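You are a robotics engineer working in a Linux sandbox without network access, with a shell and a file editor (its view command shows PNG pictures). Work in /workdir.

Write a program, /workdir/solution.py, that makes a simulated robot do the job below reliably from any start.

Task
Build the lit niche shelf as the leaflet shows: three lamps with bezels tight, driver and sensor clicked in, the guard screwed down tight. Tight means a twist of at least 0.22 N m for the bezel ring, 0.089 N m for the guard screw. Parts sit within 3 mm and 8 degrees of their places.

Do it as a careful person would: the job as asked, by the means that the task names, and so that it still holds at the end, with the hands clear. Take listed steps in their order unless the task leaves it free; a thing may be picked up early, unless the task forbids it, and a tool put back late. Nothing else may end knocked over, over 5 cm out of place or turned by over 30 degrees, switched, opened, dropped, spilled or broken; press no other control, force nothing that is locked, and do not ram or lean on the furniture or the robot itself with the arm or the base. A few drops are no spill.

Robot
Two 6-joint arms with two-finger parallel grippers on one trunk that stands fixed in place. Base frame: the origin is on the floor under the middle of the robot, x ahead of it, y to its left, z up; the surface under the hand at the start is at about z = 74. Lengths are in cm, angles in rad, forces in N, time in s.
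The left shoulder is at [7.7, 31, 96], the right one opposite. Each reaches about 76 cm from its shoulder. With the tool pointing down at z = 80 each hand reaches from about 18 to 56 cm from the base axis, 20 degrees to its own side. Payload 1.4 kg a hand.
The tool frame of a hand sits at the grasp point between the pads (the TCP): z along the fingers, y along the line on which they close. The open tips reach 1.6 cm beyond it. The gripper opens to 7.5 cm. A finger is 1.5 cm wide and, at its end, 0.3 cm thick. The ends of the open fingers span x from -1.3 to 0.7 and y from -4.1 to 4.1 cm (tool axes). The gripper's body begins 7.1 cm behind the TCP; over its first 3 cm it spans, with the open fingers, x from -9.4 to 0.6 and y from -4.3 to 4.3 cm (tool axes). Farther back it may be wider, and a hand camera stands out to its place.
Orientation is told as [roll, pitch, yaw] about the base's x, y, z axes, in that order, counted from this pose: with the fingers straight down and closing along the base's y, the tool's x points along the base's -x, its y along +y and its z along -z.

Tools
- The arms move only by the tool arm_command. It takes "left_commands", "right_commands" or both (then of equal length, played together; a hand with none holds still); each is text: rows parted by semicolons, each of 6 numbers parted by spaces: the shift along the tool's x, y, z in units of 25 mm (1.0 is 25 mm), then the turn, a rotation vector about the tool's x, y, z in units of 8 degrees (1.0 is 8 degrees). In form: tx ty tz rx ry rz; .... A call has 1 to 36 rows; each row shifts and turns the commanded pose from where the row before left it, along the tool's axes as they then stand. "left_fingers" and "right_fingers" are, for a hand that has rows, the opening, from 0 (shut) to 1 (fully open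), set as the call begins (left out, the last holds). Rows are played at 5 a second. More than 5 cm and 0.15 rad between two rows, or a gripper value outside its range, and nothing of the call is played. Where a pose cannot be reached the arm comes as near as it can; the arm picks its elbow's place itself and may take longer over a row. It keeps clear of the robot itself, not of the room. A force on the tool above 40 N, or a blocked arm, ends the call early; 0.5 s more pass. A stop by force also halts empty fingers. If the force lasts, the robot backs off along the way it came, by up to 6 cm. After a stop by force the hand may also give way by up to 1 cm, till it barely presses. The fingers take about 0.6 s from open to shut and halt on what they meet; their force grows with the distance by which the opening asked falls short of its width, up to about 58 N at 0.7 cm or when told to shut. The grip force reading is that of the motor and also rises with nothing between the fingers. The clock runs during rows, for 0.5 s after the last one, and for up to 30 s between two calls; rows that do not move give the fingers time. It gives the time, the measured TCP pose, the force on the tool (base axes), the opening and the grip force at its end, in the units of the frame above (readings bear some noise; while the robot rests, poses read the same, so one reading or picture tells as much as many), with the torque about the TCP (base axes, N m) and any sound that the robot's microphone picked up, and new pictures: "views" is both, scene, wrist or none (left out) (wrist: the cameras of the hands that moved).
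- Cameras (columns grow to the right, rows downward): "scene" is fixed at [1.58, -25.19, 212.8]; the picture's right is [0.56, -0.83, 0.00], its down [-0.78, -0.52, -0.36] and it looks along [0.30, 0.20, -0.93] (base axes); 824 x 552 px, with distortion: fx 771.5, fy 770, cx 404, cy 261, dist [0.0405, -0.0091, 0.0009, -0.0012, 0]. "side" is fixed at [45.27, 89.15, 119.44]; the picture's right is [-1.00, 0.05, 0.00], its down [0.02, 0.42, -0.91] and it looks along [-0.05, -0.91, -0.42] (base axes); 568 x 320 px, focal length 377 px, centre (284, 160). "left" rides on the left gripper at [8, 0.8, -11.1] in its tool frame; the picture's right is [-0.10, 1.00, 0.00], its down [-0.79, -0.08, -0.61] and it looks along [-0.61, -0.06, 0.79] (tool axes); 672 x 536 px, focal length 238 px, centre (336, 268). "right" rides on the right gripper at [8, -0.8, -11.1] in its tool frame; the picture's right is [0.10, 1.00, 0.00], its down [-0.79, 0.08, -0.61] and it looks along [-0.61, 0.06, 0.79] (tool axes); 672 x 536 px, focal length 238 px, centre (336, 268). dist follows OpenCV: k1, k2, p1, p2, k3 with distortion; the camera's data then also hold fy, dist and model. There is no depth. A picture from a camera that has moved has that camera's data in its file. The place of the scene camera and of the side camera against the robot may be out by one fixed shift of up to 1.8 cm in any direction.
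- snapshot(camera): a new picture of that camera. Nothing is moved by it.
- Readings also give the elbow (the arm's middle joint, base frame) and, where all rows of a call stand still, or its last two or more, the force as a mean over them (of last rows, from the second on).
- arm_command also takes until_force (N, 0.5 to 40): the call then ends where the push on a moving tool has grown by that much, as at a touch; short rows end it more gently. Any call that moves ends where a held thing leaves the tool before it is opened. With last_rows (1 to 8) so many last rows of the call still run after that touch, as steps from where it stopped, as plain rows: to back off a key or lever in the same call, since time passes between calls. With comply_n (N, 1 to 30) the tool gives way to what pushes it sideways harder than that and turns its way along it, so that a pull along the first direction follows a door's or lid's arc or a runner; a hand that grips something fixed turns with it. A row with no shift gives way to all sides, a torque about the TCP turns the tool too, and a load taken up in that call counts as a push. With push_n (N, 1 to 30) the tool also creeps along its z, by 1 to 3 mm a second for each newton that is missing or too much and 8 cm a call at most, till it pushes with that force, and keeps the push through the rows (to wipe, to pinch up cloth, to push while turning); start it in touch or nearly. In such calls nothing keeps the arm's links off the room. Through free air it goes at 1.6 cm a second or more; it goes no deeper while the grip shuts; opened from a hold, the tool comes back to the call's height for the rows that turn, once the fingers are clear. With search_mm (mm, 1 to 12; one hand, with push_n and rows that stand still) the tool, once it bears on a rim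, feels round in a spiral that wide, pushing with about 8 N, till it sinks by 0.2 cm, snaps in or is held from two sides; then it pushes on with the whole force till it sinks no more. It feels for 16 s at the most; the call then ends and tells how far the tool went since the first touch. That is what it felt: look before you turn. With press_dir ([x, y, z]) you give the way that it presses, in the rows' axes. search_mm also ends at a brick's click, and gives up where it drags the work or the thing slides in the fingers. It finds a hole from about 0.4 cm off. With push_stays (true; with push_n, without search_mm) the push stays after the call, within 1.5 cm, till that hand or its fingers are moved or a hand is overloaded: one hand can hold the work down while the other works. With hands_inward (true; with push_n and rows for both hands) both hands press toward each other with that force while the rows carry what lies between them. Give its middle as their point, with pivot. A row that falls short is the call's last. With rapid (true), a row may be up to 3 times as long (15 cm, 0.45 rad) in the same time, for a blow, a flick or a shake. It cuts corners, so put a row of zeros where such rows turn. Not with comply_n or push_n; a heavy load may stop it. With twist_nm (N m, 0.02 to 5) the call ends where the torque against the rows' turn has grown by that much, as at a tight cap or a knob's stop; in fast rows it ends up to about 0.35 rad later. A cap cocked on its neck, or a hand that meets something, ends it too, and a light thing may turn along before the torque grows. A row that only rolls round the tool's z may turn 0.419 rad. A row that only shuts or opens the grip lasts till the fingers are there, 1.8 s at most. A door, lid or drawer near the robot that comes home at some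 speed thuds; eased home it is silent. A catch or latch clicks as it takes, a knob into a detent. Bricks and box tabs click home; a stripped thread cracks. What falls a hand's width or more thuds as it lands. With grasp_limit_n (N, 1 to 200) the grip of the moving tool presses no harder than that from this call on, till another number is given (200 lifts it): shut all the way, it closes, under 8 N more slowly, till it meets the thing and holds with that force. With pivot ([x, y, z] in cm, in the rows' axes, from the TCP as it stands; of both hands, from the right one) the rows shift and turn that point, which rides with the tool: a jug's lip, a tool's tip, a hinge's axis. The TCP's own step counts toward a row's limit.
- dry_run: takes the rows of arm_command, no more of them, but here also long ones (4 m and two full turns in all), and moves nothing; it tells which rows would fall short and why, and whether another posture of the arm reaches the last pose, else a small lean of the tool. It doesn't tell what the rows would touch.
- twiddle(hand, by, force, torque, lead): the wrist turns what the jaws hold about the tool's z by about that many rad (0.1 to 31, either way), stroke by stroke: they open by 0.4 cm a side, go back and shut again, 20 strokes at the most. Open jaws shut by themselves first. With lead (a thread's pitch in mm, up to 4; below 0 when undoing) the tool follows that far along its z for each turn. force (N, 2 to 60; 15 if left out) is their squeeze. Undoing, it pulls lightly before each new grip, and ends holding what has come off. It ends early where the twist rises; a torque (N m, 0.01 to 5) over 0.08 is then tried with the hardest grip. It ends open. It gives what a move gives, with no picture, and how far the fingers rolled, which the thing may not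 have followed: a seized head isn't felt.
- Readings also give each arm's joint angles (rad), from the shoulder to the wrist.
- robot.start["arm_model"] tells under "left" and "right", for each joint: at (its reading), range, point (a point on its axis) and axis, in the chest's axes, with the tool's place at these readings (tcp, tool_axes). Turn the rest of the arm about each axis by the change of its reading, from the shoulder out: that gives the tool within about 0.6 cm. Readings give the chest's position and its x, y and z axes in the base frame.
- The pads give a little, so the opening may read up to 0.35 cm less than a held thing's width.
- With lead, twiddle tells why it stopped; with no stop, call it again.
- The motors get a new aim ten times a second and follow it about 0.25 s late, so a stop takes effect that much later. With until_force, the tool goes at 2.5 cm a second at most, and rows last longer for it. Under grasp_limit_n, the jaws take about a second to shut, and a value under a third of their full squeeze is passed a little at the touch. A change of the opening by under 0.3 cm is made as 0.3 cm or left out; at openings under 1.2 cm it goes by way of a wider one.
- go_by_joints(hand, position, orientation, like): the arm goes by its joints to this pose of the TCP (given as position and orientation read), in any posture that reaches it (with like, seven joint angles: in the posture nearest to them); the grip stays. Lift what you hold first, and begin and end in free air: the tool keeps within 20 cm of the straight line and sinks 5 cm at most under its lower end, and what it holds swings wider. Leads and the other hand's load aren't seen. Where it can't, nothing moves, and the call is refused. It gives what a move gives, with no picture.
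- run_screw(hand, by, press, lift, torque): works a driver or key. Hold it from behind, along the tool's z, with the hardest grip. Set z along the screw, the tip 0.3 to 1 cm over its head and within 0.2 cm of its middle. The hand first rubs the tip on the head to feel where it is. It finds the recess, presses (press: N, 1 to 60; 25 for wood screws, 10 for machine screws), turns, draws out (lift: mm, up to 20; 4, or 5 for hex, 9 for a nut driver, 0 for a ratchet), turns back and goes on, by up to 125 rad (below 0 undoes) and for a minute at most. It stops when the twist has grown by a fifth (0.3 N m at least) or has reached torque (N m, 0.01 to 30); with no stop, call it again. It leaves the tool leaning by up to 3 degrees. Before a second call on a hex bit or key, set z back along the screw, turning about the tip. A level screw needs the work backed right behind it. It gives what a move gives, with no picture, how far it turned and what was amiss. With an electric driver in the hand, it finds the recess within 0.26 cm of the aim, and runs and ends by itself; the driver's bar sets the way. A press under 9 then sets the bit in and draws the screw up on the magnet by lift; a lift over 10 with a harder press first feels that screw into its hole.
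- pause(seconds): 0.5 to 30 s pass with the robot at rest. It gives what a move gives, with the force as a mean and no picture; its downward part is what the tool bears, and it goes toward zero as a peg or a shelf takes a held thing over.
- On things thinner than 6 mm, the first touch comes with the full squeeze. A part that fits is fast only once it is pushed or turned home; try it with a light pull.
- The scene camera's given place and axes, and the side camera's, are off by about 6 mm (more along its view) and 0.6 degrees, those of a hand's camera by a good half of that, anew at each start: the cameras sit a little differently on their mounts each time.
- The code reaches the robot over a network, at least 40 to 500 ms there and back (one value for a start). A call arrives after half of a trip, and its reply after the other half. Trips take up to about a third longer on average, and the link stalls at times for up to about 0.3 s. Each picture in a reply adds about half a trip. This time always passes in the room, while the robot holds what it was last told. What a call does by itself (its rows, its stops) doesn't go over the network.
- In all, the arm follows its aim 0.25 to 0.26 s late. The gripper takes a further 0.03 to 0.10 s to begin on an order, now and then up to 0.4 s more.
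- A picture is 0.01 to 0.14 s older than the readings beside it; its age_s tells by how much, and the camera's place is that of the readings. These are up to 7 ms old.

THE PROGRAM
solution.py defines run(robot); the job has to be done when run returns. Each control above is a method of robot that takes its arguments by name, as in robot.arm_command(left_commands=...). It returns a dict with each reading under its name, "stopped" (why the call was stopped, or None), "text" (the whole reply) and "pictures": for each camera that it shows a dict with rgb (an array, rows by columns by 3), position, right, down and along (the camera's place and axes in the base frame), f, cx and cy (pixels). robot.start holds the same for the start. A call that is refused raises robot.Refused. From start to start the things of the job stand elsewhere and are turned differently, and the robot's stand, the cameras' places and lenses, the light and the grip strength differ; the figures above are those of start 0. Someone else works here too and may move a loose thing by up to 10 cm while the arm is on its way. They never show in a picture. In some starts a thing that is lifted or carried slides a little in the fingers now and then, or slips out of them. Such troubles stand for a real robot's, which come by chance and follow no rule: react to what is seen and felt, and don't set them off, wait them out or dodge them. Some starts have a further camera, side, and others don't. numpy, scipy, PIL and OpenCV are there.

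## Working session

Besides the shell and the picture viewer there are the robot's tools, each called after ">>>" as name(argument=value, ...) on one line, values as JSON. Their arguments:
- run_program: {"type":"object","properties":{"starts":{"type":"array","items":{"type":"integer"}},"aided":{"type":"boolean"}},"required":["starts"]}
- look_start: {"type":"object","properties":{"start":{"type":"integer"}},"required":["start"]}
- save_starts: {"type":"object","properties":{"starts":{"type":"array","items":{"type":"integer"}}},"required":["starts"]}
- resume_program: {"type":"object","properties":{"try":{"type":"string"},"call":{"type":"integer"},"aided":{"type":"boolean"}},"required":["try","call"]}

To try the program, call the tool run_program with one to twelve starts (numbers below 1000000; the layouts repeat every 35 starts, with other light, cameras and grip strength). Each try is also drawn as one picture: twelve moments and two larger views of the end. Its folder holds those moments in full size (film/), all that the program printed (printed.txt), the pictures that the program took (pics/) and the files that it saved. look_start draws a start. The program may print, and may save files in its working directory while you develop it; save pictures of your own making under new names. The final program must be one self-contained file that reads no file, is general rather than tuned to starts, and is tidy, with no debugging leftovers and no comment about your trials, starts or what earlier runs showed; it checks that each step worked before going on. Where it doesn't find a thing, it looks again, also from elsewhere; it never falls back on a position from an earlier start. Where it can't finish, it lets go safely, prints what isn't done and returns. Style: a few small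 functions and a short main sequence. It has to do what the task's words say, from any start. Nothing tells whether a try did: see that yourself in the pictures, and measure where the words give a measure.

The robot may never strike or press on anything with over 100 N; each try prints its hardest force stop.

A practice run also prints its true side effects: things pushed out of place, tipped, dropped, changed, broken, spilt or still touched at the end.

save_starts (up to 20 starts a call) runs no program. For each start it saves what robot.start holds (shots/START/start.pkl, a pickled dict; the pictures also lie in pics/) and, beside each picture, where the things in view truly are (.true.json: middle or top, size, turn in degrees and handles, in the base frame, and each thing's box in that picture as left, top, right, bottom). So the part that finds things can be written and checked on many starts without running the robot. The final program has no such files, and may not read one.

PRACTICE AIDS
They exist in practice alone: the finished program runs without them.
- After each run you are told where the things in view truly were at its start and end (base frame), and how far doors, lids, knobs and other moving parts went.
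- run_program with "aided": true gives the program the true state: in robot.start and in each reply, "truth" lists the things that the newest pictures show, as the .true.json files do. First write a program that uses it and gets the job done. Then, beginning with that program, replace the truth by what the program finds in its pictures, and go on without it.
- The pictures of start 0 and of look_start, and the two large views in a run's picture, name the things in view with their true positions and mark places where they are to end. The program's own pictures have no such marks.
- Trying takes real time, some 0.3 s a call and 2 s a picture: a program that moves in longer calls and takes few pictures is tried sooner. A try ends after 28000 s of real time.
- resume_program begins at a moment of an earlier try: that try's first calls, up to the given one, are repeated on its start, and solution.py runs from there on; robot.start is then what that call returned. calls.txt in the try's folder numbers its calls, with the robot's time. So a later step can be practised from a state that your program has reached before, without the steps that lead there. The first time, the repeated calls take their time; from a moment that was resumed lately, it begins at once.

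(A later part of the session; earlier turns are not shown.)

```bash
cd /workdir && cat src/j_main.py src/g_parts.py src/h_plan.py
```

```text
# ---------------------------------------------------------------- the job

def clear_hand(rig, arm):
    """Bring a hand into free air, and put down what it still holds."""
    if arm.load and not arm.holds:
        lost = Part(arm.load.kind, arm.pose @ arm.load.pose)
        rig.strays.insert(0, Part(lost.kind, lost.kind.resting(turn(yaw_of(lost.pose) * Z), np.r_[lost.middle[:2], rig.surface(lost.middle)])))
        arm.load, arm.weight = None, 0.0
    if arm.load and arm.load.kind is SHELF:
        arm.straight(raised(arm.pose, SHELF_TOP - 0.5 - (arm.pose @ arm.load.pose)[2, 3]), step=0.5, rest=2)
        let_go(rig, arm)
    if not arm.load:
        arm.open(min(arm.width + 1.5, OPEN))
    with suppress(Stopped):
        arm.straight(arm.within_reach(raised(arm.pose, 4)), step=1.0)
    arm.jump(arm.aloft(arm.pose))
    if arm.load:
        put(rig, arm)


def recover(rig):
    """After trouble: have both hands empty and parked, and see whether the shelf has moved."""
    for _ in range(3):
        try:
            for arm in rig.arms:
                if not arm.parked:
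                    clear_hand(rig, arm)
            return rig.refind_shelf()
        except MISHAPS as trouble:
            trace("TROUBLE in recovery", trouble)


def shelf_goal(rig):
    """Where both arms reach all of the shelf: near the table's edge, between the trays."""
    middle = (rig.trays[0][1, 3] + rig.trays[1][1, 3]) / 2
    edge = carry(rig.edge, middle * Y)[0]
    yaw = -PI / 2 if edge < 26 and abs(wrap(yaw_of(rig.shelf) + PI / 2)) < 0.8 else PI / 2
    return move(max(min(edge + 9, 38), edge + 7.3, 32), middle, SHELF_TOP) @ turn(yaw * Z)


def make_room(rig, goal):
    """Set aside the parts that lie where the shelf is to go."""
    room, shelf = Part(SHELF, goal), Part(SHELF, rig.shelf)

    def in_the_way(part):
        return part and room.distance(part.middle) < max(part.kind.radius + 0.8, 3.2) and shelf.distance(part.middle) > 0

    for _ in range(10):
        rig.survey()
        guesses = rig.likely() + [part for part in rig.loose if part.kind is SCREW][2:]
        part = next(filter(in_the_way, (examine(rig, guess) for guess in filter(in_the_way, guesses))), None)
        if part is None:
            return
        rig.bare &= room.distance(GRID) > 3
        fetch(rig, part, None)
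    raise Trouble("there is no room for the shelf")


def move_shelf(rig):
    goal, shelf = shelf_goal(rig), Part(SHELF, rig.shelf)
    trace("goal", goal[:3, 3], yaw_of(goal), "from", shelf.pose[:3, 3], yaw_of(shelf.pose))
    make_room(rig, goal)
    arm, grasp, _, _ = plan(rig, shelf, goal)
    pick(rig, arm, shelf, grasp)
    path = np.array([between(shelf.pose, goal, t) for t in np.linspace(0, 1, 25)])
    underside = shifted(move(), span(15, 1), span(8.5, 0.85))[:, :3, 3]
    lift = Ground(rig, shelf).under(carry_all(path, underside)).max() - TABLE + 1.2
    arm.send([arm.aim_at(raised(path[0], z) @ inv(arm.load.pose)) for z in np.linspace(0, lift, 6)], rest=1)
    trace("lifted", lift, arm.width, arm.reply[arm.side + "_contact_force"], (arm.pose @ arm.load.pose - path[0])[:3, 3])
    check_hold(arm)
    arm.send([arm.aim_at(raised(T, lift) @ inv(arm.load.pose)) for T in path])
    check_hold(arm)
    trace("set down", arm.lower(raised(goal, -0.5) @ inv(arm.load.pose), lift))
    rig.put_shelf(let_go(rig, arm).pose, 1.0, 0.05)
    rig.study_shelf()


def already_in(rig, part, seat):
    """The seat, turned as the part is, if the part that was just examined sits in it; else None."""
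    seat = min(likes(part.kind, seat), key=lambda T: norm(step_of(inv(rig.shelf @ T) @ part.pose)[3:]))
    if norm((rig.shelf @ raised(seat, part.kind.short) - part.pose)[:3, 3]) < 0.7:
        with suppress(Trouble):
            check_seat(rig, rig.nearest(part.middle), part.kind, seat, part.kind.short)
            return seat


def fetch(rig, part, seat):
    """Gives the arm that holds the part ready for its seat, or None if the part could only be brought to a better place."""
    if open_corner(rig, part):
        return None
    try:
        arm, grasp, stage, risk = plan(rig, part, seat)
    except Unreachable:
        return rake(rig, part)
    if risk > 6 and norm(part.middle[:2] - arm.shoulder) > 60:
        with suppress(Unreachable):
            return rake(rig, part)
    return arm if pick(rig, arm, part, grasp) and stage is None else put(rig, arm, stage)


def install(rig, arm, seat):
    """Put the load into a seat; gives the seat, turned as the part is."""
    kind, seat = arm.load.kind, bring(rig, arm, seat)
    (insert_screw if kind is SCREW else insert)(rig, arm, seat)
    let_go(rig, arm)
    check_seat(rig, arm, kind, raised(seat, -kind.short), kind.short)
    rig.strays.pop(0)
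    return raised(seat, -kind.short)


def seat_part(rig, kind, seat):
    """Find a part and bring it to its seat, if need be by way of the table."""
    for _ in range(8):
        part = find(rig, kind)
        pose = already_in(rig, part, seat)
        if pose is None and (arm := fetch(rig, part, rig.shelf @ seat)):
            pose = install(rig, arm, seat)
        if pose is not None:
            return rig.fitted.append(Part(kind, pose))
    raise Trouble(f"the {kind.name} can't be taken the right way up")


def persist(rig, step, *arguments, tries=6):
    """Do a step, trying again after trouble."""
    for left in reversed(range(tries)):
        try:
            return step(rig, *arguments)
        except MISHAPS as trouble:
            trace("TROUBLE", trouble)
            recover(rig)
            if not left:
                raise


# ---------------------------------------------------------------- parts in the hands' pictures

def leanings(most):
    """Upright, and leaning to all sides by up to this angle."""
    rings = np.linspace(0, most, round(most / 0.27) + 1)[1:]
    return [move()] + [turn(t * np.array([np.cos(a), np.sin(a), 0])) for t in rings for a in np.arange(8) * PI / 4]


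def levelled(T):
    """The pose with its z upright, or straight down if it is nearer to that."""
    return swung(T, np.cross(T[:3, 2] * np.sign(T[2, 2]), Z))


def across(view, T, reach, step):
    """The pose, shifted over a grid that faces the camera."""
    return view.pose @ shifted(inv(view.pose) @ T, span(reach, step), span(reach, step))


def best_of(view, kind, poses, blur=1.5):
    poses = np.array(poses)
    edges = kind.edges(carry(inv(poses[len(poses) // 2]), view.eye))
    return poses[np.argmax(edge_scores(view, edges, poses, blur))]


def refit(view, kind, T, shift=0.5):
    """The fit of a part that lies near this pose; level, unless the picture speaks against it."""
    lean, twist, scale = 0.02 + kind.leans / 3, 0.2 if kind.ways else 1e-4, 0.05 if kind.lying else 0.003
    fit = Fit(view, kind.edges, T, [shift] * 3 + [lean, lean, twist], (4, 3, 2, 2), scale=scale)
    if abs(fit.pose[2, 2]) < (0.996 if kind is MODULE else 0.975):
        return fit
    flat = Fit(view, kind.edges, levelled(fit.pose), [shift] * 3 + [0.006, 0.006, twist], (3, 2, 2), scale=scale)
    return flat if flat.score > 0.85 * fit.score else fit


def search_part(view, kind, near, reach=2.0):
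    """The best fit of a part within reach of a pose."""
    near = move(*near[:3, 3]) @ turn(yaw_of(near) * Z)
    turns = leanings(kind.leans)
    if any(kind.half):
        turns = [turn((a + b) * Z) @ turn(c * Y) for a in (0, PI) for b in span(0.1, 0.1) for c in span(0.25, 0.25)]
    elif kind is SENSOR:
        turns += [kind.resting(R, -kind.height * Z) for R in kind.on_side(1, PI)]
    starts = []
    for R in turns:
        poses = shifted(near @ R, span(reach, 0.2), span(reach, 0.2), span(1, 1))
        scores = edge_scores(view, kind.edges(carry(inv(near @ R), view.eye))[::2], poses, 2.0)
        starts.append((scores.max(), poses[np.argmax(scores)]))
    fits = []
    for _, T in sorted(starts, key=lambda each: -each[0])[:5]:
        T = refit(view, kind, T).pose
        if kind.ways and not any(kind.half):
            poses = [T @ turn(a * Z) for a in np.arange(0, 2 * PI / kind.ways, 0.08)]
            T = max(poses, key=lambda T: edge_scores(view, kind.edges(carry(inv(T), view.eye)), T, 1.0))
        fits.append(refit(view, kind, T))
    return max(fits, key=lambda fit: fit.score)


def paint_sensor(view, T, middle):
    """How blue the sensor looks round this pixel. Its stem is white; its cap mirrors the ceiling or the table."""
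    ring, eye, image = arc(0 * Z, 1, Z, 24)[:, :3], carry(inv(T), view.eye), np.zeros((400, 400), np.uint8)
    sight = (T[:3, 3] - view.eye) / norm(T[:3, 3] - view.eye)
    for radius, top, bottom in [(0.8, -1.0, -2.2), (1.08, 0, -1.0)][::1 if eye[2] > -1 else -1]:
        upper, lower = radius * ring + top * Z, radius * ring + bottom * Z
        faces = [(np.array([upper[k], lower[k], lower[k - 1], upper[k - 1]]), ring[k] + ring[k - 1]) for k in range(24)]
        for corners, out in faces + [(upper, Z), (lower, -Z)] + [(0.375 * ring, Z)] * (top == 0):
            normal = T[:3, :3] @ out / norm(out)
            up = normal[2] + 0.3 if top else (sight - 2 * (sight @ normal) * normal)[2]
            blue = 250 if norm(corners[0]) < 0.5 else np.interp(up, [-0.4, 0.8], [20, 95 if top else 115])
            if (eye - corners[0]) @ out > 0:
                cv2.fillConvexPoly(image, (4 * (view.project(carry(T, corners)) - middle + 50)).astype(np.int32), blue)
    return cv2.GaussianBlur(cv2.resize(image, (100, 100), interpolation=cv2.INTER_AREA).astype(np.float32), (0, 0), 1)


def match_sensor(view, poses, reach):
    """Score and pose of the best match of the sensor on its side, within reach of one of these poses."""
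    blue, matches = np.log((view.image[..., 2] + 8) / (view.image[..., 0] + 8)), []
    blue[view.free == 0] = np.median(blue[view.free > 0])
    for T in poses:
        middle, pixel = view.project(carry(T, -1.1 * Z)), max(carry(inv(view.pose), T[:3, 3])[2], 5) / view.focal[0]
        painted, n = paint_sensor(view, T, middle), round(reach / pixel)
        near = cv2.dilate((painted > 5).astype(np.uint8), np.ones((11, 11)))
        patch = cv2.getRectSubPix(blue, (100 + 2 * n,) * 2, np.clip(middle, 0, np.array(blue.shape[::-1]) - 1).tolist())
        scores = cv2.matchTemplate(patch, painted, cv2.TM_CCOEFF_NORMED, mask=near)
        _, score, _, at = cv2.minMaxLoc(np.where(abs(scores) < 1, scores, 0))
        matches.append((score, move(*view.pose[:3, :2] @ (np.array(at) - n) * pixel) @ T))
    return max(matches, key=lambda match: match[0])


def track_sensor(view, T, reach, yaws):
    """The same near one pose, turned by any of these angles and in both of the ways in which it comes to lie."""
    turns = [turn((yaw_of(T) + a) * Z) @ turn(tilt * Y) for a in yaws for tilt in (1.29, PI / 2)]
    return match_sensor(view, [move(*carry(T, -1.1 * Z)) @ R @ move(z=1.1) for R in turns], reach)


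def spot_sensor(view, foot):
    """The same near a point of a surface."""
    _, T = match_sensor(view, [SENSOR.resting(R, foot) for R in SENSOR.on_side(16)], 2.0)
    return track_sensor(view, move(*on_level(view, T[:3, 3], foot[2] + 1.1) - T[:3, 3]) @ T, 0.6, span(PI, PI / 20))


def metal(view, point):
    """How much each pixel differs from the wood around it as bare steel does, in spots as small as a screw at this point."""
    rgb = view.rgb.copy()
    rgb[view.free == 0] = np.median(rgb[view.free > 0], 0)
    over_wood = np.log((view.rgb + np.float32(8)) / (cv2.medianBlur(rgb, 41) + np.float32(8)))
    bluer, lighter = over_wood[..., 2] - over_wood[..., 0], over_wood[..., 1]
    shine = np.clip(np.maximum(bluer / 0.2, (abs(lighter + 0.1) - 0.3) / 0.5 + 5 * np.minimum(bluer, 0)), 0, 1)
    solid = cv2.GaussianBlur(shine, (0, 0), 1) * view.free > 0.62
    _, spots, boxes, _ = cv2.connectedComponentsWithStats(solid.astype(np.uint8))
    large = norm(boxes[:, 2:4]) > 3.8 * view.focal[0] / carry(inv(view.pose), point)[2]
    return shine * (cv2.dilate((large[spots] & solid).astype(np.uint8), np.ones((5, 5))) == 0)


def match_head(view, T, reach):
    """Score and pose of the best match of a screw's head, which is bright when seen from straight above."""
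    poses, view = across(view, T, reach, 0.05), copy(view)
    pixels = view.project(carry_all(poses, np.vstack([arc(-0.1 * Z, r, Z, 16)[:, :3] for r in (0.32, 0.52)])))
    ring, around = np.split(np.log(sample(view.image, pixels)[..., 1:].mean(-1) + 15), 2, -1)
    scores = np.sort(np.clip(ring - around, -1, 1), -1)[:, :12].mean(-1)
    view.free = np.ones_like(view.free)
    return scores.max(), Fit(view, SCREW.edges, poses[np.argmax(scores)], [0.1, 0.1] + [1e-4] * 4, (2, 2), scale=0.05).pose


def match_screw(view, shine, poses):
    """Score and pose of the best match of a screw's outline among these poses, which are all turned alike."""
    T, mask = poses[len(poses) // 2], np.zeros((64, 64), np.uint8)
    middle, outline = view.project(carry(T, -0.6 * Z)), SCREW.outline()
    if T[2, 2] > 0.99:
        outline[:, 2] = np.maximum(outline[:, 2], -1.25)
    for points in np.split(carry(T, outline), 2):
        hull = cv2.convexHull((16 * (view.project(points) - middle + 32)).astype(np.int32))
        cv2.fillConvexPoly(mask, hull, 255, cv2.LINE_AA, 4)
    away = cv2.distanceTransform((mask < 70).astype(np.uint8), cv2.DIST_L2, 3)
    offsets = np.argwhere(away < 4.5)[:, ::-1] - 32
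    inside, sector = away[away < 4.5] == 0, (np.arctan2(*offsets.T) % (2 * PI) // (PI / 3))
    zones = np.array([inside] + [~inside & (sector == k) for k in range(6)], np.float32).T
    pixels = view.project(carry_all(poses, -0.6 * Z[None])) + offsets
    free = sample(view.free, pixels)
    means = (sample(shine, pixels) * free) @ zones / np.maximum(free @ zones, 0.5 * zones.sum(0) + 1e-6)
    scores = means[:, 0] - 0.7 * means[:, 1:].mean(1) - 0.4 * means[:, 1:].max(1)
    return scores.max(), poses[np.argmax(scores)]


def spot_screw(view, foot, reach):
    """Scores and poses of a screw that stands or lies near this point of a surface, one for each way it may be turned."""
    shine, grid = metal(view, foot), span(reach, 0.12)
    rough = [match_screw(view, shine, shifted(SCREW.resting(R, foot), grid, grid)) for R in [move()] + SCREW.on_side(12)]
    middle = Part(SCREW, max(rough, key=lambda match: match[0])[1]).middle
    matches = [match_screw(view, shine, across(view, SCREW.resting(R, np.r_[middle[:2], foot[2]]), 0.6, 0.06))
               for R in [move()] + SCREW.on_side(36)]
    head = match_head(view, SCREW.resting(move(), foot), reach)
    return [head if head[0] > 0.55 else matches[0]] + matches[1:]


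def settle(rig, part, eye):
    """Add a line of sight to a small part, and put the part where these lines meet what it rests on."""
    part.sightings.append((eye, part.pose[:3, 3].copy()))
    ways = [(point - eye) / norm(point - eye) for eye, point in part.sightings]
    rows = np.vstack([(np.eye(3) - np.outer(way, way)) / 0.04 for way in ways])
    wanted = np.concatenate([block @ point for block, (_, point) in zip(np.split(rows, len(ways)), part.sightings)])
    rest, options = part.pose[2, 3] - carry(part.pose, part.kind.outline())[:, 2].min(), []
    for level, spread in ((TABLE, 0.15), (TRAY_TOP, 0.15), (SHELF_TOP, 0.15), (part.pose[2, 3] - rest, 1.0)):
        A, b = np.r_[rows, [Z / spread]], np.r_[wanted, (level + rest) / spread]
        point = np.linalg.lstsq(A, b, rcond=None)[0]
        odd = 4 * (rig.surface(point + part.middle - part.pose[:3, 3]) != level) + 4 * spread
        options.append((norm(A @ point - b) ** 2 + odd, point))
    trace("settle", part.kind.name, np.array([o[0] for o in options]), min(options, key=lambda option: option[0])[1])
    part.pose[:3, 3] = min(options, key=lambda option: option[0])[1]


def track(view, part, reach):
    """The pose of a part that should lie within reach of where it was."""
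    kind = part.kind
    if kind is SCREW:
        score, T = match_head(view, part.pose, reach)
        if score < 0.55 or part.lies:
            score, T = match_screw(view, metal(view, part.middle), across(view, part.pose, reach, 0.04))
        good = score > 0.25
    elif kind is SENSOR and part.lies:
        score, T = track_sensor(view, part.pose, reach, span(0.24, 0.06))
        good = score > 0.6
    else:
        fit = refit(view, kind, best_of(view, kind, across(view, part.pose, reach, 0.1)))
        score, T, good = fit.share, fit.pose, fit.share > 0.55
    trace("track", kind.name, round(score, 2), (T - part.pose)[:3, 3], "tilt", np.degrees(tilt_of(T)).round())
    if not good:
        raise Trouble(f"the {kind.name} is not where it was")
    return T


def track_load(view, hand, load):
    """How a part sits in the fingers, between which it may have slid or tipped."""
    kind, pads, before = load.kind, move(z=1.3), hand @ load.pose
    if kind is SCREW:
        score, T = match_head(view, before, 0.6)
        trace("load", round(score, 2), (inv(hand) @ T - load.pose)[:3, 3] * 10)
        if score < 0.55:
            raise Trouble("the guard screw has moved in the fingers")
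        return inv(hand) @ T
    axes, twist, scale = move(), 0.1 if kind.ways and not any(kind.half) else 0.02, 0.05 if kind.lying else 0.006
    axes[:3, :3] = np.c_[np.cross(hand[:3, 1], before[:3, 2]), hand[:3, 1], before[:3, 2]]
    moved = best_of(view, kind, [hand @ move(x, 0, z) @ pads @ turn(a * Y) @ inv(pads) @ load.pose
                                 for x in span(0.9, 0.15) for z in span(0.6, 0.2) for a in span(0.36, 0.09)])
    still, slid = (Fit(view, kind.edges, T, [0.3, 0.06, deep, roll, tip, twist], (3, 2, 2), axes=axes, scale=scale)
                   for T, deep, roll, tip in ((before, 0.06, 0.012, 0.008), (moved, 0.15, 0.05, 0.1)))
    fit = slid if slid.score > 1.1 * still.score + 3 else still
    trace("load", fit is slid, round(fit.share, 2), fit.count, step_of(inv(pads) @ inv(hand) @ fit.pose @ inv(load.pose) @ pads) * [10, 10, 10, 57, 57, 57])
    if fit.share < 0.45:
        raise Trouble(f"the {kind.name} has moved in the fingers")
    return inv(hand) @ fit.pose


# ---------------------------------------------------------------- choosing grasps and places

class Ground:
    """How high things stand on the table, one part left out. Their sides slope, to keep the hand off them."""
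    SLOPE = 1.6

    def __init__(self, rig, without=None):
        parts, clutter = rig.likely() + rig.on_shelf(), rig.clutter.copy()
        for part in parts + [without] * bool(without):
            clutter[part.distance(GRID) < (0.5 if part.kind is SCREW else 2.2)] = 0
        clutter = cv2.morphologyEx(clutter, cv2.MORPH_OPEN, disc(0.5)) | (GRID[..., 0] < 12)
        things = [(TRAY_TOP + 3.5, cv2.distanceTransform(1 - clutter, cv2.DIST_L2, 3) * CELL)]
        for T, holders in zip(rig.trays, HOLDERS):
            things.append((TRAY_TOP, gap(T, TRAY, GRID)))
            things += [(TRAY_TOP + at[2], np.maximum(gap(T @ move(*at), half, GRID) - r, 0)) for at, half, r in holders]
        things += [(carry(part.pose, part.kind.outline())[:, 2].max(), part.distance(GRID)) for part in parts
                   if without is None or norm(part.middle - without.middle) > 0.5 + 0.5 * without.kind.radius]
        self.height = np.max([np.maximum(top - self.SLOPE * away, TABLE) for top, away in things], 0).astype(np.float32)
        self.floor = np.where(np.minimum(*[gap(T, TRAY, GRID) for T in rig.trays]) == 0, TRAY_TOP, TABLE)
        flat = rig.bare | (without.distance(GRID) < 1.5 if without else False)
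        self.room = sum(cv2.distanceTransform((flat & (self.floor == z) & (abs(self.height - z) < 0.01)).astype(np.uint8),
                                              cv2.DIST_L2, 3) for z in (TABLE, TRAY_TOP)) * CELL
        self.near_trays = (GRID[..., 1] < rig.trays[0][1, 3] + 19) & (GRID[..., 1] > rig.trays[1][1, 3] - 19)

    def under(self, points):
        return np.maximum(sample(self.height, cells(points)), TABLE)

    def free_places(self, kind, near, most=16):
        """Bare points of the table and the trays with room for a part and the fingers, those next to `near` first."""
        good = (self.room > kind.radius + max(kind.half) + 1.5) & (abs(FROM_SHOULDER - 35) < 12) & (GRID[..., 0] > 20)
        scores = good * self.near_trays / (1 + norm(GRID - near[:2]))
        return [np.r_[GRID[at], self.floor[at]] for at in peaks(scores, 5 / CELL, 0, most)]


def opening(kind):
    return min(kind.width + 1.7, OPEN)


def grasps(kind):
    """Poses of the tool in the frame of a part."""
    yaws = [0, PI] if any(kind.half) else np.arange(24) * PI / 12
    pitches = np.radians(np.arange(-132, 228, 6) if kind.lying else np.arange(-36, 49, 6))
    holds = [hand_at([*handle, -kind.depth], yaw, pitch) @ inv(pad_point(kind, pitch))
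             for handle in kind.handles for yaw in yaws for pitch in pitches]
    if kind is SCREW:  # taken askew, it turns between the fingers; that will do to bring it to a better place
        side = inv(kind.resting(turn(kind.lying * Y), 0 * Z))
        holds += [side @ hand_at([0.15, 0, 0.3], yaw, pitch) @ inv(pad_point(kind, pitch))
                  for yaw in yaws if abs(np.sin(yaw)) > 0.4 for pitch in np.radians([-15, 0, 15, 30, 42, 48])]
    return np.array(holds)


def pad_point(kind, pitch):
    """The place between the pads that goes to a part's grasping depth."""
    return move(0.12, 0, 1.3) if kind.lying else move(np.clip(1.5 * pitch, -0.5, 0.5), 0, 1.55)


def likes(kind, T):
    """All poses in which a part is the same as in this one."""
    n = kind.ways or 24
    return np.array([T @ turn(2 * PI * k / n * Z) for k in range(n)])


def costs(arm, ground, poses, width, steep=0.5):
    """How bad these poses of the tool are: for their tilt, the joints' limits and what the hand would touch."""
    cost = np.full(poses.shape[:-2], np.inf)
    ok = PI - tilt_of(poses) < max(0.92, 2 * steep - 0.1)
    margins = arm.margins(raised(poses[ok], 1.5)) - [0, 0, 0.08, 0, 0, 0, 0]
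    ok[ok] = margins.min(-1) > 0.03
    if ok.any():
        margins, poses = margins[margins.min(-1) > 0.03], poses[ok]
        points = carry_all(poses, hand_points(width))
        deep = np.maximum((ground.under(points) - points[..., 2]).max(-1) - 0.1, 0)
        cost[ok] = (((PI - tilt_of(poses)) / steep) ** 2 + (poses[:, 2, 1] / 0.3) ** 2
                    + 3 * np.exp(-margins / 0.13).sum(-1) + np.where(deep < 1.2, (deep / 0.2) ** 2, np.inf))
    return cost


def fitting_costs(rig, arm, ground, poses, kind):
    """The same for poses at a seat, where the camera should be over the shelf, and straight over a screw."""
    if kind is SCREW:
        aslant = np.arccos(poses[..., 2, :3] @ [0.54, 0, -0.84])
        return costs(arm, ground, poses, 1.5) + np.where(aslant < 0.17, (aslant / 0.15) ** 2, np.inf)
    blind = gap(rig.shelf, (11, 4.5), carry_all(poses, np.array([[6.0, 0, 0]]))[..., 0, :])
    return costs(arm, ground, poses, opening(kind), 0.25) + (blind / 5) ** 2 * (kind is not SHELF)


def rests(kind, point):
    """Poses in which a part may be put down at a point. From the steepest of its tilts the sensor falls on its side."""
    tilts = {SCREW: [kind.lying], SENSOR: [0, kind.lying, 1.85, PI]}.get(kind, [0])
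    return [kind.resting(R, point) for tilt in tilts for R in kind.on_side(12, tilt)]


def plan(rig, part, seat):
    """The arm and the grasp for a part, where to put it down if it can't go straight to its seat, and the grasp's cost.

    `seat` is in the base frame; with None the part only goes out of the way.
    """
    kind, ground, width = part.kind, Ground(rig, part), opening(part.kind)
    if not kind.ways and abs(part.pose[2, 2]) < 0.999:
        part.pose = part.pose @ turn(np.arctan2(-part.pose[2, 1], -part.pose[2, 0]) * Z)
    holds = grasps(kind)
    hands = part.pose @ holds
    again = sum(6 * (norm((hands - T)[:, :3, :3].reshape(-1, 9)) < 0.6) * (norm((hands - T)[:, :3, 3]) < 1.5) for T in rig.misses)
    askew = 3 * (abs(holds[:, 2, 1]) > 0.1)
    take = np.array([costs(arm, ground, hands, width) + again + askew for arm in rig.arms])
    give = np.zeros_like(take)
    if seat is not None:
        ends = likes(kind, raised(seat, kind.short))[:, None] @ holds
        give = np.array([fitting_costs(rig, arm, ground, ends, kind).min(0) for arm in rig.arms])
    total, stages = (take + give + (np.inf if seat is None else 0))[:, None], [None]
    if total.min() > 6 + 3 * (kind is SCREW) and kind is not SHELF:
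        near = np.array([30, 50 * np.sign(part.pose[1, 3])]) if seat is None else rig.shelf[:2, 3]
        stages += [T for point in ground.free_places(kind, near) for T in rests(kind, point)]
    if len(stages) > 1:
        put, ahead = np.array([costs(arm, ground, np.array(stages[1:])[:, None] @ holds, width) for arm in rig.arms]), give
        for _ in range(3):
            later = (put + (ahead + askew)[:, None]).min((0, 2))[:, None] + 4
            ahead = np.minimum(give, (put + later).min(1))
        total = np.concatenate([total, take[:, None] + put + later], 1)
    a, s, g = np.unravel_index(np.argmin(total), total.shape)
    trace("plan", kind.name, part.pose[:3, 3], "tilt", np.degrees(tilt_of(part.pose)).round(), rig.arms[a].side, "direct",
          total[:, 0].min().round(1), "best", total.min().round(1), "take", take[a, g].round(1), "hand tilt",
          np.degrees(PI - tilt_of(part.pose @ holds[g])).round(), None if s == 0 else (stages[s][:3, 3], np.degrees(tilt_of(stages[s])).round()))
    if np.isinf(total.min()) or take[a, g] > 16:
        raise Unreachable(f"no hand can take the {kind.name} where it lies")
    return rig.arms[a], holds[g], stages[s], take[a, g]
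```

```bash
cd /workdir && cat src/d_arm.py src/c_models.py
```

```text
# ---------------------------------------------------------------- one arm

OPEN = 7.5
CLEAR = 81.3
STIFFNESS = np.array([80.0, 80.0, 80.0, 10.0, 10.0, 10.0])
BACKLASH = np.array([1.7, 0, 0, 0, 0, 0.5]) / 1000
RUN_IN = np.outer([4, 4, 3.2, 2.4, 1.8, 1.3, 0.9, 0.6, 0.3, 0], [-6, -10, -12, 10, -8, -6]) / 1000
# An arm's errors: the zeros of its six joints, then a shift and a tilt of the whole arm.
USUAL_ERRORS = np.array([0, 0.005, 0, 0, 0, 0, 0, 0, 0.3, 0, -0.012])
ERROR_SPREAD = np.array([0.012, 0.009, 0.009, 0.05, 0.035, 0.05, 3, 3, 3, 0.006, 0.006])


class Arm:
    """An arm with soft joints. `q` are its joints as read, `aim` as commanded, `pose` is where the tool truly is."""

    def __init__(self, robot, side):
        self.robot, self.side, self.sign = robot, side, SIDES[side]
        self.shoulder = np.array([6.0, 30 * self.sign])
        self.mount = CAMERA[side]
        self.set_errors(USUAL_ERRORS)
        self.q, self.play, self.bias = None, np.zeros(6), np.zeros(6)
        self.load = None        # what it holds, as a part whose pose is in the tool's frame
        self.weight = 0.0
        self.parked = self.clicked = False
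        self.read(robot.start)
        self.aim = self.q

    def set_errors(self, errors):
        middle = move(42, 20 * self.sign, 82)
        self.offset, self.frame = errors[:6], middle @ pose_of(np.r_[errors[6:], 0]) @ inv(middle)

    def first_doubt(self):
        """The covariance of its errors, which leave the tool within a centimetre or so in front of the robot."""
        sure = np.diag(1 / ERROR_SPREAD ** 2)
        for x, y in ((30, 10), (48, 10), (48, 35), (30, 45)):
            J = 100 * jacobian(inverse(hand_at([x, y * self.sign, 82], 0), self.sign), self.sign)[:3]
            J = np.c_[J, np.eye(3), np.cross([X, Y], [x - 42, (y - 20) * self.sign, 0]).T]
            sure += J.T @ J / 0.7 ** 2
        return np.linalg.inv(sure)

    def read(self, reply):
        tool = move(*reply[self.side + "_position"])
        tool[:3, :3] = Rotation.from_euler("xyz", reply[self.side + "_orientation"]).as_matrix()
        q = inverse(tool @ DOWN, self.sign)
        if self.q is not None:
            self.play = np.clip(self.play + self.q - q, -BACKLASH, BACKLASH)
        self.q, self.reply = q, reply
        self.width, self.squeeze = reply[self.side + "_width"], reply[self.side + "_grasp_force"]

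    def slack(self, q):
        """What the true joint angles have over the readings: zero errors and sag."""
        s, e, w, r = np.moveaxis(q[..., 1:5], -1, 0)
        reach = UPPER_ARM * np.sin(s) - FOREARM[0] * np.sin(-s - e) - FOREARM[2] * np.cos(s + e)
        return self.offset + np.stack([0 * s, 0.00026 * (reach - 33), 0 * s, 0.011 * np.sin(s + e + w),
                                       0.0107 * np.cos(r), 0 * s], -1)

    @property
    def joints(self):
        return self.q + self.slack(self.q) + self.play

    @property
    def pose(self):
        return self.frame @ forward(self.joints, self.sign)

    @property
    def holds(self):
        return self.load is not None and self.width > 0.7 * self.load.kind.width - 0.35

    def margins(self, poses):
        """The angle that each joint has left at these poses, then the hand's room from the body (dm)."""
        q = inverse(inv(self.frame) @ poses, self.sign)
        both = np.array([q - self.slack(q), inverse(poses, self.sign)])
        room = (body_clearance(forward(both[0], self.sign)) - 0.7) / 10
        return np.concatenate([np.minimum(both - LOW, HIGH - both).min(0), room[..., None]], -1)

    def within_reach(self, T, margin=0.13):
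        """The pose, shifted as far as is needed to leave elbow and wrist this angle and to clear the body."""
        back = np.r_[self.shoulder - T[:2, 3], 0] / norm(self.shoulder - T[:2, 3])
        while self.margins(T)[2:4].min() < margin and norm(self.shoulder - T[:2, 3]) > 20:
            T = move(*0.2 * back) @ T
        while self.margins(T)[6] < margin and T[0, 3] < 36:
            T = move(0.2, 0, 0.1) @ T
        return T

    def aim_at(self, T, push=0.0):
        """The joint command that brings the tool to a pose, where it then pushes down with this many N."""
        T = self.within_reach(move(*self.bias[:3]) @ swung(T, self.bias[3:]), 0.02)
        true = inverse(inv(self.frame) @ T, self.sign)
        bend = jacobian(true, self.sign)[2] * (self.weight - push) / STIFFNESS
        return np.clip(true - self.slack(true) + bend, LOW + 0.005, HIGH - 0.005)

    def send(self, aims, width=None, rest=0, **options):
        """Command these joint angles one after the other."""
        rows = []
        for aim in aims:
            n = int(abs(aim - self.aim).max() / 0.25) + 1
            while True:
                poses = [forward(q, self.sign) for q in np.linspace(self.aim, aim, n + 1)]
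                steps = np.array([step_of(inv(a) @ b) for a, b in zip(poses, poses[1:])])
                excess = max(norm(steps[:, :3]).max() / 4, norm(steps[:, 3:]).max() / 0.14)
                if excess <= 1:
                    break
                n = int(n * excess) + 1
            rows += list(steps)
            self.aim = aim
        self.run_rows(rows + [np.zeros(6)] * rest, width, **options)

    def call(self, control, **arguments):
        try:
            self.read(control(**arguments))
        except self.robot.Refused as refusal:
            self.aim = self.q
            raise Stopped(f"a move of the {self.side} arm was refused") from refusal

    def run_rows(self, rows, width=None, **options):
        self.parked = False
        if width is not None:
            options[self.side + "_fingers"] = float(np.clip(width / OPEN, 0, 1))
        rows = [" ".join(f"{v:.6f}" for v in row / np.repeat([2.5, np.radians(8)], 3)) for row in rows]
        for first in range(0, len(rows), 36):
            self.call(self.robot.arm_command, **{self.side + "_commands": ";".join(rows[first:first + 36])}, **options)
            trace("send", self)
            self.clicked |= "snap" in self.reply["text"] or "click" in self.reply["text"]
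            if self.reply["stopped"] or "out of reach" in self.reply["text"]:
                self.aim = self.q
                raise Stopped(f"the {self.side} arm was stopped: {self.reply['stopped'] or 'out of reach'}")

    def straight(self, goal, step=2.0, **options):
        here = self.pose
        whole = step_of(inv(here) @ goal)
        n = int(max(norm(whole[:3]) / step, norm(whole[3:]) / 0.1)) + 1
        self.send([self.aim_at(between(here, goal, t)) for t in np.arange(1, n + 1) / n], **options)

    def aloft(self, T):
        """The pose, raised till the hand and its load clear all that stands on the table."""
        points = hand_points(self.width)
        if self.load:
            points = np.r_[points, carry(self.load.pose, self.load.kind.outline())]
        return self.within_reach(raised(T, max(0, CLEAR - carry(T, points)[:, 2].min())))

    def travel(self, goal, **options):
        """Go up, across and down."""
        if self.margins(self.within_reach(goal, 0.02)).min() < -0.06:
            raise Unreachable(f"the {self.side} arm can't reach where it should go")
        here = self.pose
        whole = step_of(inv(here) @ goal)
        if norm(whole[3:]) < 0.1 and norm((goal - here)[:2, 3]) < 2.5 and goal[2, 3] > here[2, 3] - 1:
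            return self.straight(goal, **options)
        ends = [inverse(self.aloft(T), self.sign) for T in (here, goal)]
        path = [self.aloft(forward(q, self.sign)) for q in np.linspace(*ends, int(abs(ends[1] - ends[0]).max() / 0.11) + 2)]
        path = [path[0]] * int(path[0][2, 3] > here[2, 3] + 1) + path + [path[-1]] * int(path[-1][2, 3] > goal[2, 3] + 1)
        self.bias = self.bias / 2
        self.send([self.aim_at(T) for T in path + [goal]], **options)

    def lower(self, goal, last=0.0):
        """Come down on a pose, the last cm in a straight line; gives the tool's miss.

        All joints run in the same way each time, so that their friction always holds them back alike.
        """
        top, here = raised(goal, last), self.pose
        path = [self.aim_at(raised(here, top[2, 3] + 1 - here[2, 3]))] * int(here[2, 3] < top[2, 3] - 0.3)
        path += list(np.clip(self.aim_at(top) + RUN_IN, LOW + 0.005, HIGH - 0.005))
        path += [self.aim_at(raised(goal, z)) for z in np.linspace(last, 0, int(np.ceil(last / 0.3)) + 1)[1:]]
        self.send(path, rest=1)
        pose = self.pose
        return np.r_[(pose - goal)[:3, 3], goal[:3, :3] @ step_of(inv(goal) @ pose)[3:]]

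    def rehearse(self, goal, within=0.07, tries=3):
        """Come down in free air, to learn by how much the tool misses."""
        for k in range(tries):
            miss = self.lower(goal)
            trace("rehearse", miss * [10, 10, 10, 57, 57, 57])
            good = norm(miss[:3] * [1, 1, 0.4]) < within
            self.bias = self.bias - np.clip(miss, -1, 1) * np.repeat([0.85, 0.6], 3) / (1 + 0.7 * k + good)
            if good:
                break

    def feel(self, T, over):
        """By how much the hand is held up when it comes down on a pose."""
        self.travel(raised(T, over + 1))
        self.rehearse(raised(T, over + 0.4), within=0.12, tries=2)
        return self.lower(raised(T, -0.5), over + 0.9)[2] - 0.5

    def press(self, force, at=None, rest=1, **options):
        self.send([self.aim_at(self.pose if at is None else at, force)], rest=rest, **options)

    def open(self, width):
        self.send([], width=width, rest=2)

    def shut(self, force):
        """Close the fingers gently, then squeeze with this many N."""
        self.send([], width=0, rest=4, grasp_limit_n=min(force, 12))
        for more in (0, 3, -3, 150):
            if self.squeeze > min(0.8 * force, 40) or self.width < 0.3:
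                break
            self.send([], width=0, rest=2, grasp_limit_n=min(force + more, 200))

    def jump(self, goal):
        """Go to a pose by the joints, which also makes the commanded pose known again after a stop."""
        self.bias = np.zeros(6)
        aim = self.aim_at(goal)
        told = forward(aim, self.sign)
        angles = Rotation.from_matrix((told @ DOWN)[:3, :3]).as_euler("xyz")
        self.call(self.robot.go_by_joints, hand=self.side, position=told[:3, 3].tolist(), orientation=angles.tolist())
        self.aim = self.q if self.reply["stopped"] else aim

    def park(self):
        """Go out of the scene camera's way."""
        if not self.parked:
            goal = hand_at([22, 50 * self.sign, 92], 0.8 * self.sign)
            if self.pose[2, 3] < 90:
                self.travel(raised(goal, -1))
            self.jump(goal)
            self.parked = True

    def viewpoint(self, point, swing=0.0, height=6.0):
        """A pose from which the hand's camera sees this point well."""
        way = point[:2] - self.shoulder
        tilt = np.clip((norm(way) - 40) / 36, 0, 0.65)
        return self.within_reach(hand_at(point + height * Z, np.arctan2(way[1], way[0]) + swing, tilt), 0.2)

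    def look(self):
        self.send([], rest=1, views="wrist")
        view = View(self.reply["pictures"][self.side], self.pose @ self.mount)
        for sign in (-1, 1):
            for part in (np.r_[FINGER_INSIDE[:6], FINGER_OUTSIDE[:5]],
                         np.r_[FINGER_INSIDE[4:], FINGER_OUTSIDE[4:], FINGER_ROOT]):
                view.hide(carry(self.pose, on_finger(part, self.width, sign)))
        view.hide(carry(self.pose, [[x, y, -6.2] for x in (0.3, -40) for y in (-7, 7)] + [[6, y, -14] for y in (-7, 7)]))
        return view

    def outline(self):
        """Sets of points whose hulls cover the arm."""
        frames, cube = links(self.joints, self.sign), shifted(move(), *[(-4.5, 4.5)] * 3)[:, :3, 3]
        limbs = [np.r_[frames[a][:3, 3] + cube, frames[b][:3, 3] + cube] for a, b in ((0, 2), (2, 3), (3, 5))]
        return limbs + [carry(self.pose, [[x, y, z] for x, z in ((1, 2), (-10, -6), (11, -10), (0, -18)) for y in (-5.5, 5.5)])]

    def calibrate_camera(self, picture):
        """Find how the camera sits on the hand, from the outline of the fingers."""
        view, edges = View(picture, CAMERA[self.side]), finger_edges(self.width)
        poses = shifted(move(), span(0.9, 0.1), span(0.9, 0.1), span(0.6, 0.3))
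        start = poses[np.argmax(edge_scores(view, edges[::2], poses))]
        fit = Fit(view, lambda eye: edges, move(), [0.3] * 3 + [0.005] * 3, (5, 3, 2, 2, 2), start)
        trace("camera", self.side, fit.share, step_of(fit.pose))
        if fit.share > 0.75:
            self.mount = inv(fit.pose) @ CAMERA[self.side]
        return fit.share > 0.75


# ---------------------------------------------------------------- shapes of the gripper and the shelf

CAMERA = {"left": pose_of([8.04, 0.785, -11.13, -0.496, -0.548, 1.601]),
          "right": pose_of([8.04, -0.785, -11.13, -0.533, -0.484, 1.415])}
FINGER_INSIDE = np.array([[0.45, 0.02, 1.55], [-0.55, 0.02, 1.51], [-0.87, 0.02, 1.27], [-1.11, 0.02, 0.92],
                          [-1.61, 0.03, 0.33], [-2.13, 0.04, -0.24], [-2.9, 0.09, -1.08], [-3.66, 0.15, -1.89],
                          [-4.43, 0.2, -2.74]])
FINGER_OUTSIDE = np.array([[0.52, 0.3, 1.34], [0.52, 0.43, 0.69], [0.53, 0.55, 0.0], [0.55, 0.69, -0.81],
                           [0.55, 0.83, -1.39], [0.58, 1.04, -1.93], [0.59, 1.43, -2.86], [0.58, 1.93, -4.04],
                           [0.55, 2.24, -4.71], [0.47, 2.5, -5.41]])
FINGER_ROOT = np.array([[0.5, 2.6, -7.0], [0.5, 0.3, -7.0], [-7.0, 0.3, -5.5]])


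def on_finger(points, width, sign):
    return (np.asarray(points) + width / 2 * Y) * [1, sign, 1]


def hand_points(width):
    """Points on the fingers, the gripper's body and its camera."""
    sides = ((1.55, -0.55, 0.3), (1.0, -1.05, 0.4), (0.2, -1.7, 0.55), (-1.1, -2.9, 0.8), (-2.8, -4.4, 1.4), (-5.5, -7, 2.5))
    finger = [p for z, x, y in sides for p in ([0.53, y, z], [x, 0.25, z], [0.53, 0, z])]
    body = [[x, y, -7.1] for x in (-9.4, -4.4, 0.6) for y in (-4.3, 0, 4.3)]
    camera = [[x, y, z] for x, z in ((10.8, -12.1), (9.1, -10.2), (6.6, -10.2)) for y in (-2.2, 0, 2.2)]
    return np.vstack([on_finger(finger, width, 1), on_finger(finger, width, -1), body, camera])


def fingertips():
    """Points close together on the ends of the shut fingers."""
    outlines = [np.r_[on_finger(FINGER_INSIDE[:7] + 0.25 * Y, 0, sign)[::-1], on_finger(FINGER_OUTSIDE[:6], 0, sign)] for sign in (-1, 1)]
    return np.vstack([np.linspace(a, b, 5) for outline in outlines for a, b in zip(outline, outline[1:])])


def finger_edges(width):
    rows = []
    for sign in (-1, 1):
        for outline, across in ((FINGER_INSIDE, -Y), (FINGER_OUTSIDE, Y)):
            p = on_finger(outline, width, sign)
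            rows += [line(a, b, sign * across, LIGHTER, 0.2) for a, b in zip(p, p[1:])]
        rows.append(line(*on_finger([[0.51, 0.05, 1.55], [0.51, 0.25, 1.55]], width, sign), X + Z, LIGHTER, 0.07))
    return np.vstack(rows)


LAMPS = [np.array([x, -4.2, 0]) for x in (-9.6, 0, 9.6)]
KEY = np.array([0, 3.7, 0])
POCKET = np.array([-3.2, 4.8, 0])
SCREW_HOLES = [POCKET + 7.3 * s * X for s in (-1, 1)]
SENSOR_HOLE = np.array([10.8, 4.8, 0])
SHELF_TOP = TABLE + 2.8


def shelf_edges():
    rows = [arc(c, 2.635, LIGHTER) for c in LAMPS] + [arc(c + KEY, 0.315, LIGHTER, 8) for c in LAMPS]
    rows += [arc(c, 0.21, LIGHTER, 8) for c in SCREW_HOLES] + [arc(SENSOR_HOLE, 0.81, LIGHTER, 16)]
    rows += [rectangle(POCKET, 5.535, 1.84, LIGHTER), rectangle([0, 0, 0], 15, 8.5, BLUER - 0.7 * X, 1.0, 0.5)]
    for s in (-1, 1):
        h = 0.155 * s
        rows += [line([a, 1.5 + h, 0], [b, 1.5 + h, 0], s * Y, -BLUER) for a, b in ((-9.2, -0.5), (0.5, 9.1))]
        rows += [line([x + h, a, 0], [x + h, b, 0], s * X, -BLUER, 0.3) for x, a, b in
                 ((-9.6, 0.1, 1.2), (0, 0.1, 1.2), (0, 1.8, 2.8), (9.6, 0.1, 1.2), (10.8, 1.8, 3.7))]
    return np.vstack(rows)


SHELF_EDGES = shelf_edges()


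# ---------------------------------------------------------------- shapes of the parts; each has its top at z = 0

def housing_edges(eye):
    tab = [line([0.6 * s, 3.0, -1], [0.6 * s, 4.1, -1], s * X, -PALER, 0.14) for s in (-1, 1)]
    tab.append(line([-0.45, 4.2, -1], [0.45, 4.2, -1], Y, -PALER, 0.14))
    flange = arc([0, 0, -1], 2.88, -PALER, 48, PI / 2 + 0.25, 2.5 * PI - 0.25)
    return np.vstack([arc([0, 0, 0], 2.115, LIGHTER, 44), unhidden(np.vstack([flange] + tab), eye, move(), 0, 2.6)])


def module_edges(eye):
    marks = [rectangle([1.412 * s, 0, 0.01], 0.3, 0.11, LIGHTER, 0.12, 0.05) for s in (-1, 1)]
    return np.vstack([arc([0, 0, 0], 2.092, -PALER, 44), arc([0, 0, 0.03], 0.875, BLUER, 24)] + marks)


def diffuser_edges(eye):
    return arc([0, 0, 0], 2.41, -PALER, 64)


def bezel_edges(eye):
    facing = np.arctan2(eye[1], eye[0])
    return np.vstack([drum(eye, 2.815, 0, -2.28, LIGHTER, 60), arc([0, 0, 0], 2.03, -LIGHTER, 16, facing - 1, facing + 1)])


def sensor_edges(eye):
    if eye[2] > 0:
        return np.vstack([arc([0, 0, -0.06], 1.07, -PALER, 28), arc([0, 0, 0.02], 0.375, -BLUER + X, 20)])
    flange = unhidden(arc([0, 0, -1.0], 1.05, -PALER, 28), eye, move(z=-1.0), 0, 0.85, 1.2)
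    return np.r_[flange, arc([0, 0, -2.2], 0.76, -LIGHTER, 24)]


def driver_edges(eye):
    return np.vstack([rectangle([0, 0, 0], 5.545, 1.82, -PALER), rectangle([3.73, 0, 0], 0.8, 0.4, BLUER, 0.15, 0.08)])


def guard_edges(eye):
    top = rectangle([0, 0, 0], 5.85, 2.12, -PALER)
    top = top[abs(top[:, 1]) > 1.1]
    wall = ((eye - top[:, :3]) * top[:, 6:9]).sum(1) > 2
    foot = placed(move(z=-1.3), top[wall])
    top[wall, 9:], foot[:, 9:] = -LIGHTER, LIGHTER
    rows = [top, foot]
    for s in (-1, 1):
        rows += [line([x + 0.12 * s, -1.1, 0], [x + 0.12 * s, 1.1, 0], s * X, LIGHTER, 0.7) for x in span(4, 0.8)]
        rows += [line([x - 0.05, 1.3 * s, 0], [x + 0.05, 1.3 * s, 0], s * Y, LIGHTER) for x in span(4, 0.8)]
        tab = [line([6.1 * s, y, -1.15], [8.1 * s, y, -1.15], y / 0.95 * Y, -PALER, 0.3) for y in (-0.95, 0.95)]
        tab.append(line([8.2 * s, -0.8, -1.15], [8.2 * s, 0.8, -1.15], s * X, -PALER, 0.25))
        rows.append(unhidden(np.vstack(tab), eye, move(), (5.85, 2.15), 0.1))
    return np.vstack(rows)


def head_edges(eye):
    return arc([0, 0, -0.14], 0.39, -LIGHTER, 24)


# Colours as lightness and blueness over the table's wood, then how far each may be off.
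BLACK, METAL, GREY = (-1.0, 0.33, 0.45, 0.17), (0.0, 0.31, 0.45, 0.12), (-0.25, 0.37, 0.25, 0.12)
WHITE, CREAM, YELLOW = (0.36, 0.3, 0.22, 0.12), (0.36, 0.15, 0.16, 0.07), (0.2, -0.85, 0.3, 0.6)
SENSOR_TOP = (0.3, 0.4, 0.35, 0.3)
TABLE_WOOD, SHADED, ORANGE = (-0.05, 0.0, 0.22, 0.12), (-0.4, 0.02, 0.6, 0.17), (-0.15, -0.22, 0.4, 0.14)


@dataclass(eq=False)
class Kind:
    """A kind of part. Seen from above it is a rectangle of half sides `half`, grown by `radius`."""
    name: str
    radius: float
    height: float
    looks: list             # colours, each with the distances from the rectangle between which it shows
    edges: object
    width: float            # between the pads
    depth: float            # how far the fingers reach down its sides
    seats: list = ()        # where its top belongs on the shelf
    entry: float = 0.0      # how far over its seat it meets the rim of its hole
    short: float = 0.0      # how far over its seat it stays till it is pressed or turned home
    ways: int = 0           # in how many turns it fits; 0 for all
    half: tuple = (0, 0)
    handles: tuple = ((0, 0),)
    weight: float = 0.0
    leans: float = 0.0      # how far it may lean where it lies
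    lying: float = 0.0      # its tilt when it lies on its side, if it is apt to
    profile: tuple = ()     # radius and depth of rings round it, unless it is as wide all the way down

    def outline(self):
        a = np.arange(16) * PI / 8 + 0.01
        out = np.c_[np.cos(a), np.sin(a)]
        rings = self.profile or ((self.radius, 0), (self.radius, self.height))
        return np.vstack([np.c_[r * out + np.sign(out) * self.half, 0 * a - depth] for r, depth in rings])

    def resting(self, R, point):
        """The pose in which it rests on a point when it is turned like this."""
        middle = carry(R, -self.height / 2 * Z)
        return move(*point - np.r_[middle[:2], carry(R, self.outline())[:, 2].min()]) @ R

    def on_side(self, n, tilt=None):
        return [turn(a * Z) @ turn((self.lying if tilt is None else tilt) * Y) for a in np.arange(n) * 2 * PI / n]


def over(points, height):
    return [move(*point + height * Z) for point in points]


SHELF = Kind("shelf", 0.5, 2.8, [(ORANGE, 0, 0.3)], lambda eye: SHELF_EDGES, 4.68, 1.0,
             ways=1, half=(14.5, 8), handles=((0.1, 0.7),), weight=8.0)
HOUSING = Kind("lamp housing", 2.9, 2.6, [(BLACK, 0, 1.4), (METAL, 2.2, 2.6)], housing_edges, 4.86, 0.5,
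               over(LAMPS, 1.2), 1.4, ways=1, leans=0.35)
MODULE = Kind("light module", 2.1, 2.4, [(YELLOW, 0, 0.6), (WHITE, 1.2, 1.8)], module_edges, 4.1, 0.75,
              over(LAMPS, 2.1), 1.5, ways=2, leans=0.8)
DIFFUSER = Kind("diffuser", 2.45, 1.2, [(CREAM, 0, 2.2)], diffuser_edges, 4.76, 0.8, over(LAMPS, 2.4), 0.9,
                leans=0.3)
BEZEL = Kind("bezel ring", 2.85, 2.3, [(BLACK, 2.0, 2.7), (SHADED, 3.6, 4.2)], bezel_edges, 5.62, 1.2,
             over(LAMPS, 2.7), 2.0, 0.45, leans=0.3)
SENSOR = Kind("touch sensor", 1.1, 2.2, [(SENSOR_TOP, 0, 0.9), (SHADED, 1.6, 2.1), (SHADED, 1.6, 2.1)], sensor_edges,
              2.1, 0.55, over([SENSOR_HOLE], 1.0), 1.2, 0.25, leans=0.3, lying=1.45,
              profile=((1.1, 0), (1.1, 1.0), (0.76, 2.2)))
DRIVER = Kind("plug-in driver", 0.3, 3.2, [(WHITE, 0, 0.2)], driver_edges, 3.55, 0.8, over([POCKET], 1.0), 2.2, 0.25,
              ways=1, half=(5.2, 1.5), handles=((2.0, 0), (0, 0)), leans=0.4)
GUARD = Kind("driver guard", 0.3, 1.3, [(GREY, 0, 0.2)], guard_edges, 4.25, 0.95, over([POCKET], 1.3), 1.0,
             ways=2, half=(5.55, 1.85), handles=((0, 0), (3, 0), (-3, 0)), leans=0.3)
SCREW = Kind("guard screw", 0.4, 1.75, [], head_edges, 0.8, 0.33, over(SCREW_HOLES, 0.67), 1.25, 1.0, lying=1.39,
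             profile=((0.2, 0), (0.4, 0.14), (0.4, 0.52), (0.2, 0.52), (0.2, 1.6), (0.1, 1.75)))
PARTS = [HOUSING, MODULE, DIFFUSER, BEZEL, SENSOR, DRIVER, GUARD, SCREW]


@dataclass(eq=False)
class Part:
    kind: Kind
    pose: np.ndarray
    sightings: list = field(default_factory=list)   # lines of sight through its top, as pairs of points
    turned: float = 0.0                             # how far it has been screwed in

    @property
    def middle(self):
        return carry(self.pose, -self.kind.height / 2 * Z)

    @property
    def lies(self):
        return abs(self.pose[2, 2]) < 0.6

    def distance(self, points):
        """How far these points lie outside it, seen from above."""
        centre = move(*self.middle) @ turn(yaw_of(self.pose) * Z)
        return np.maximum(gap(centre, self.kind.half, points) - self.kind.radius, 0)
```

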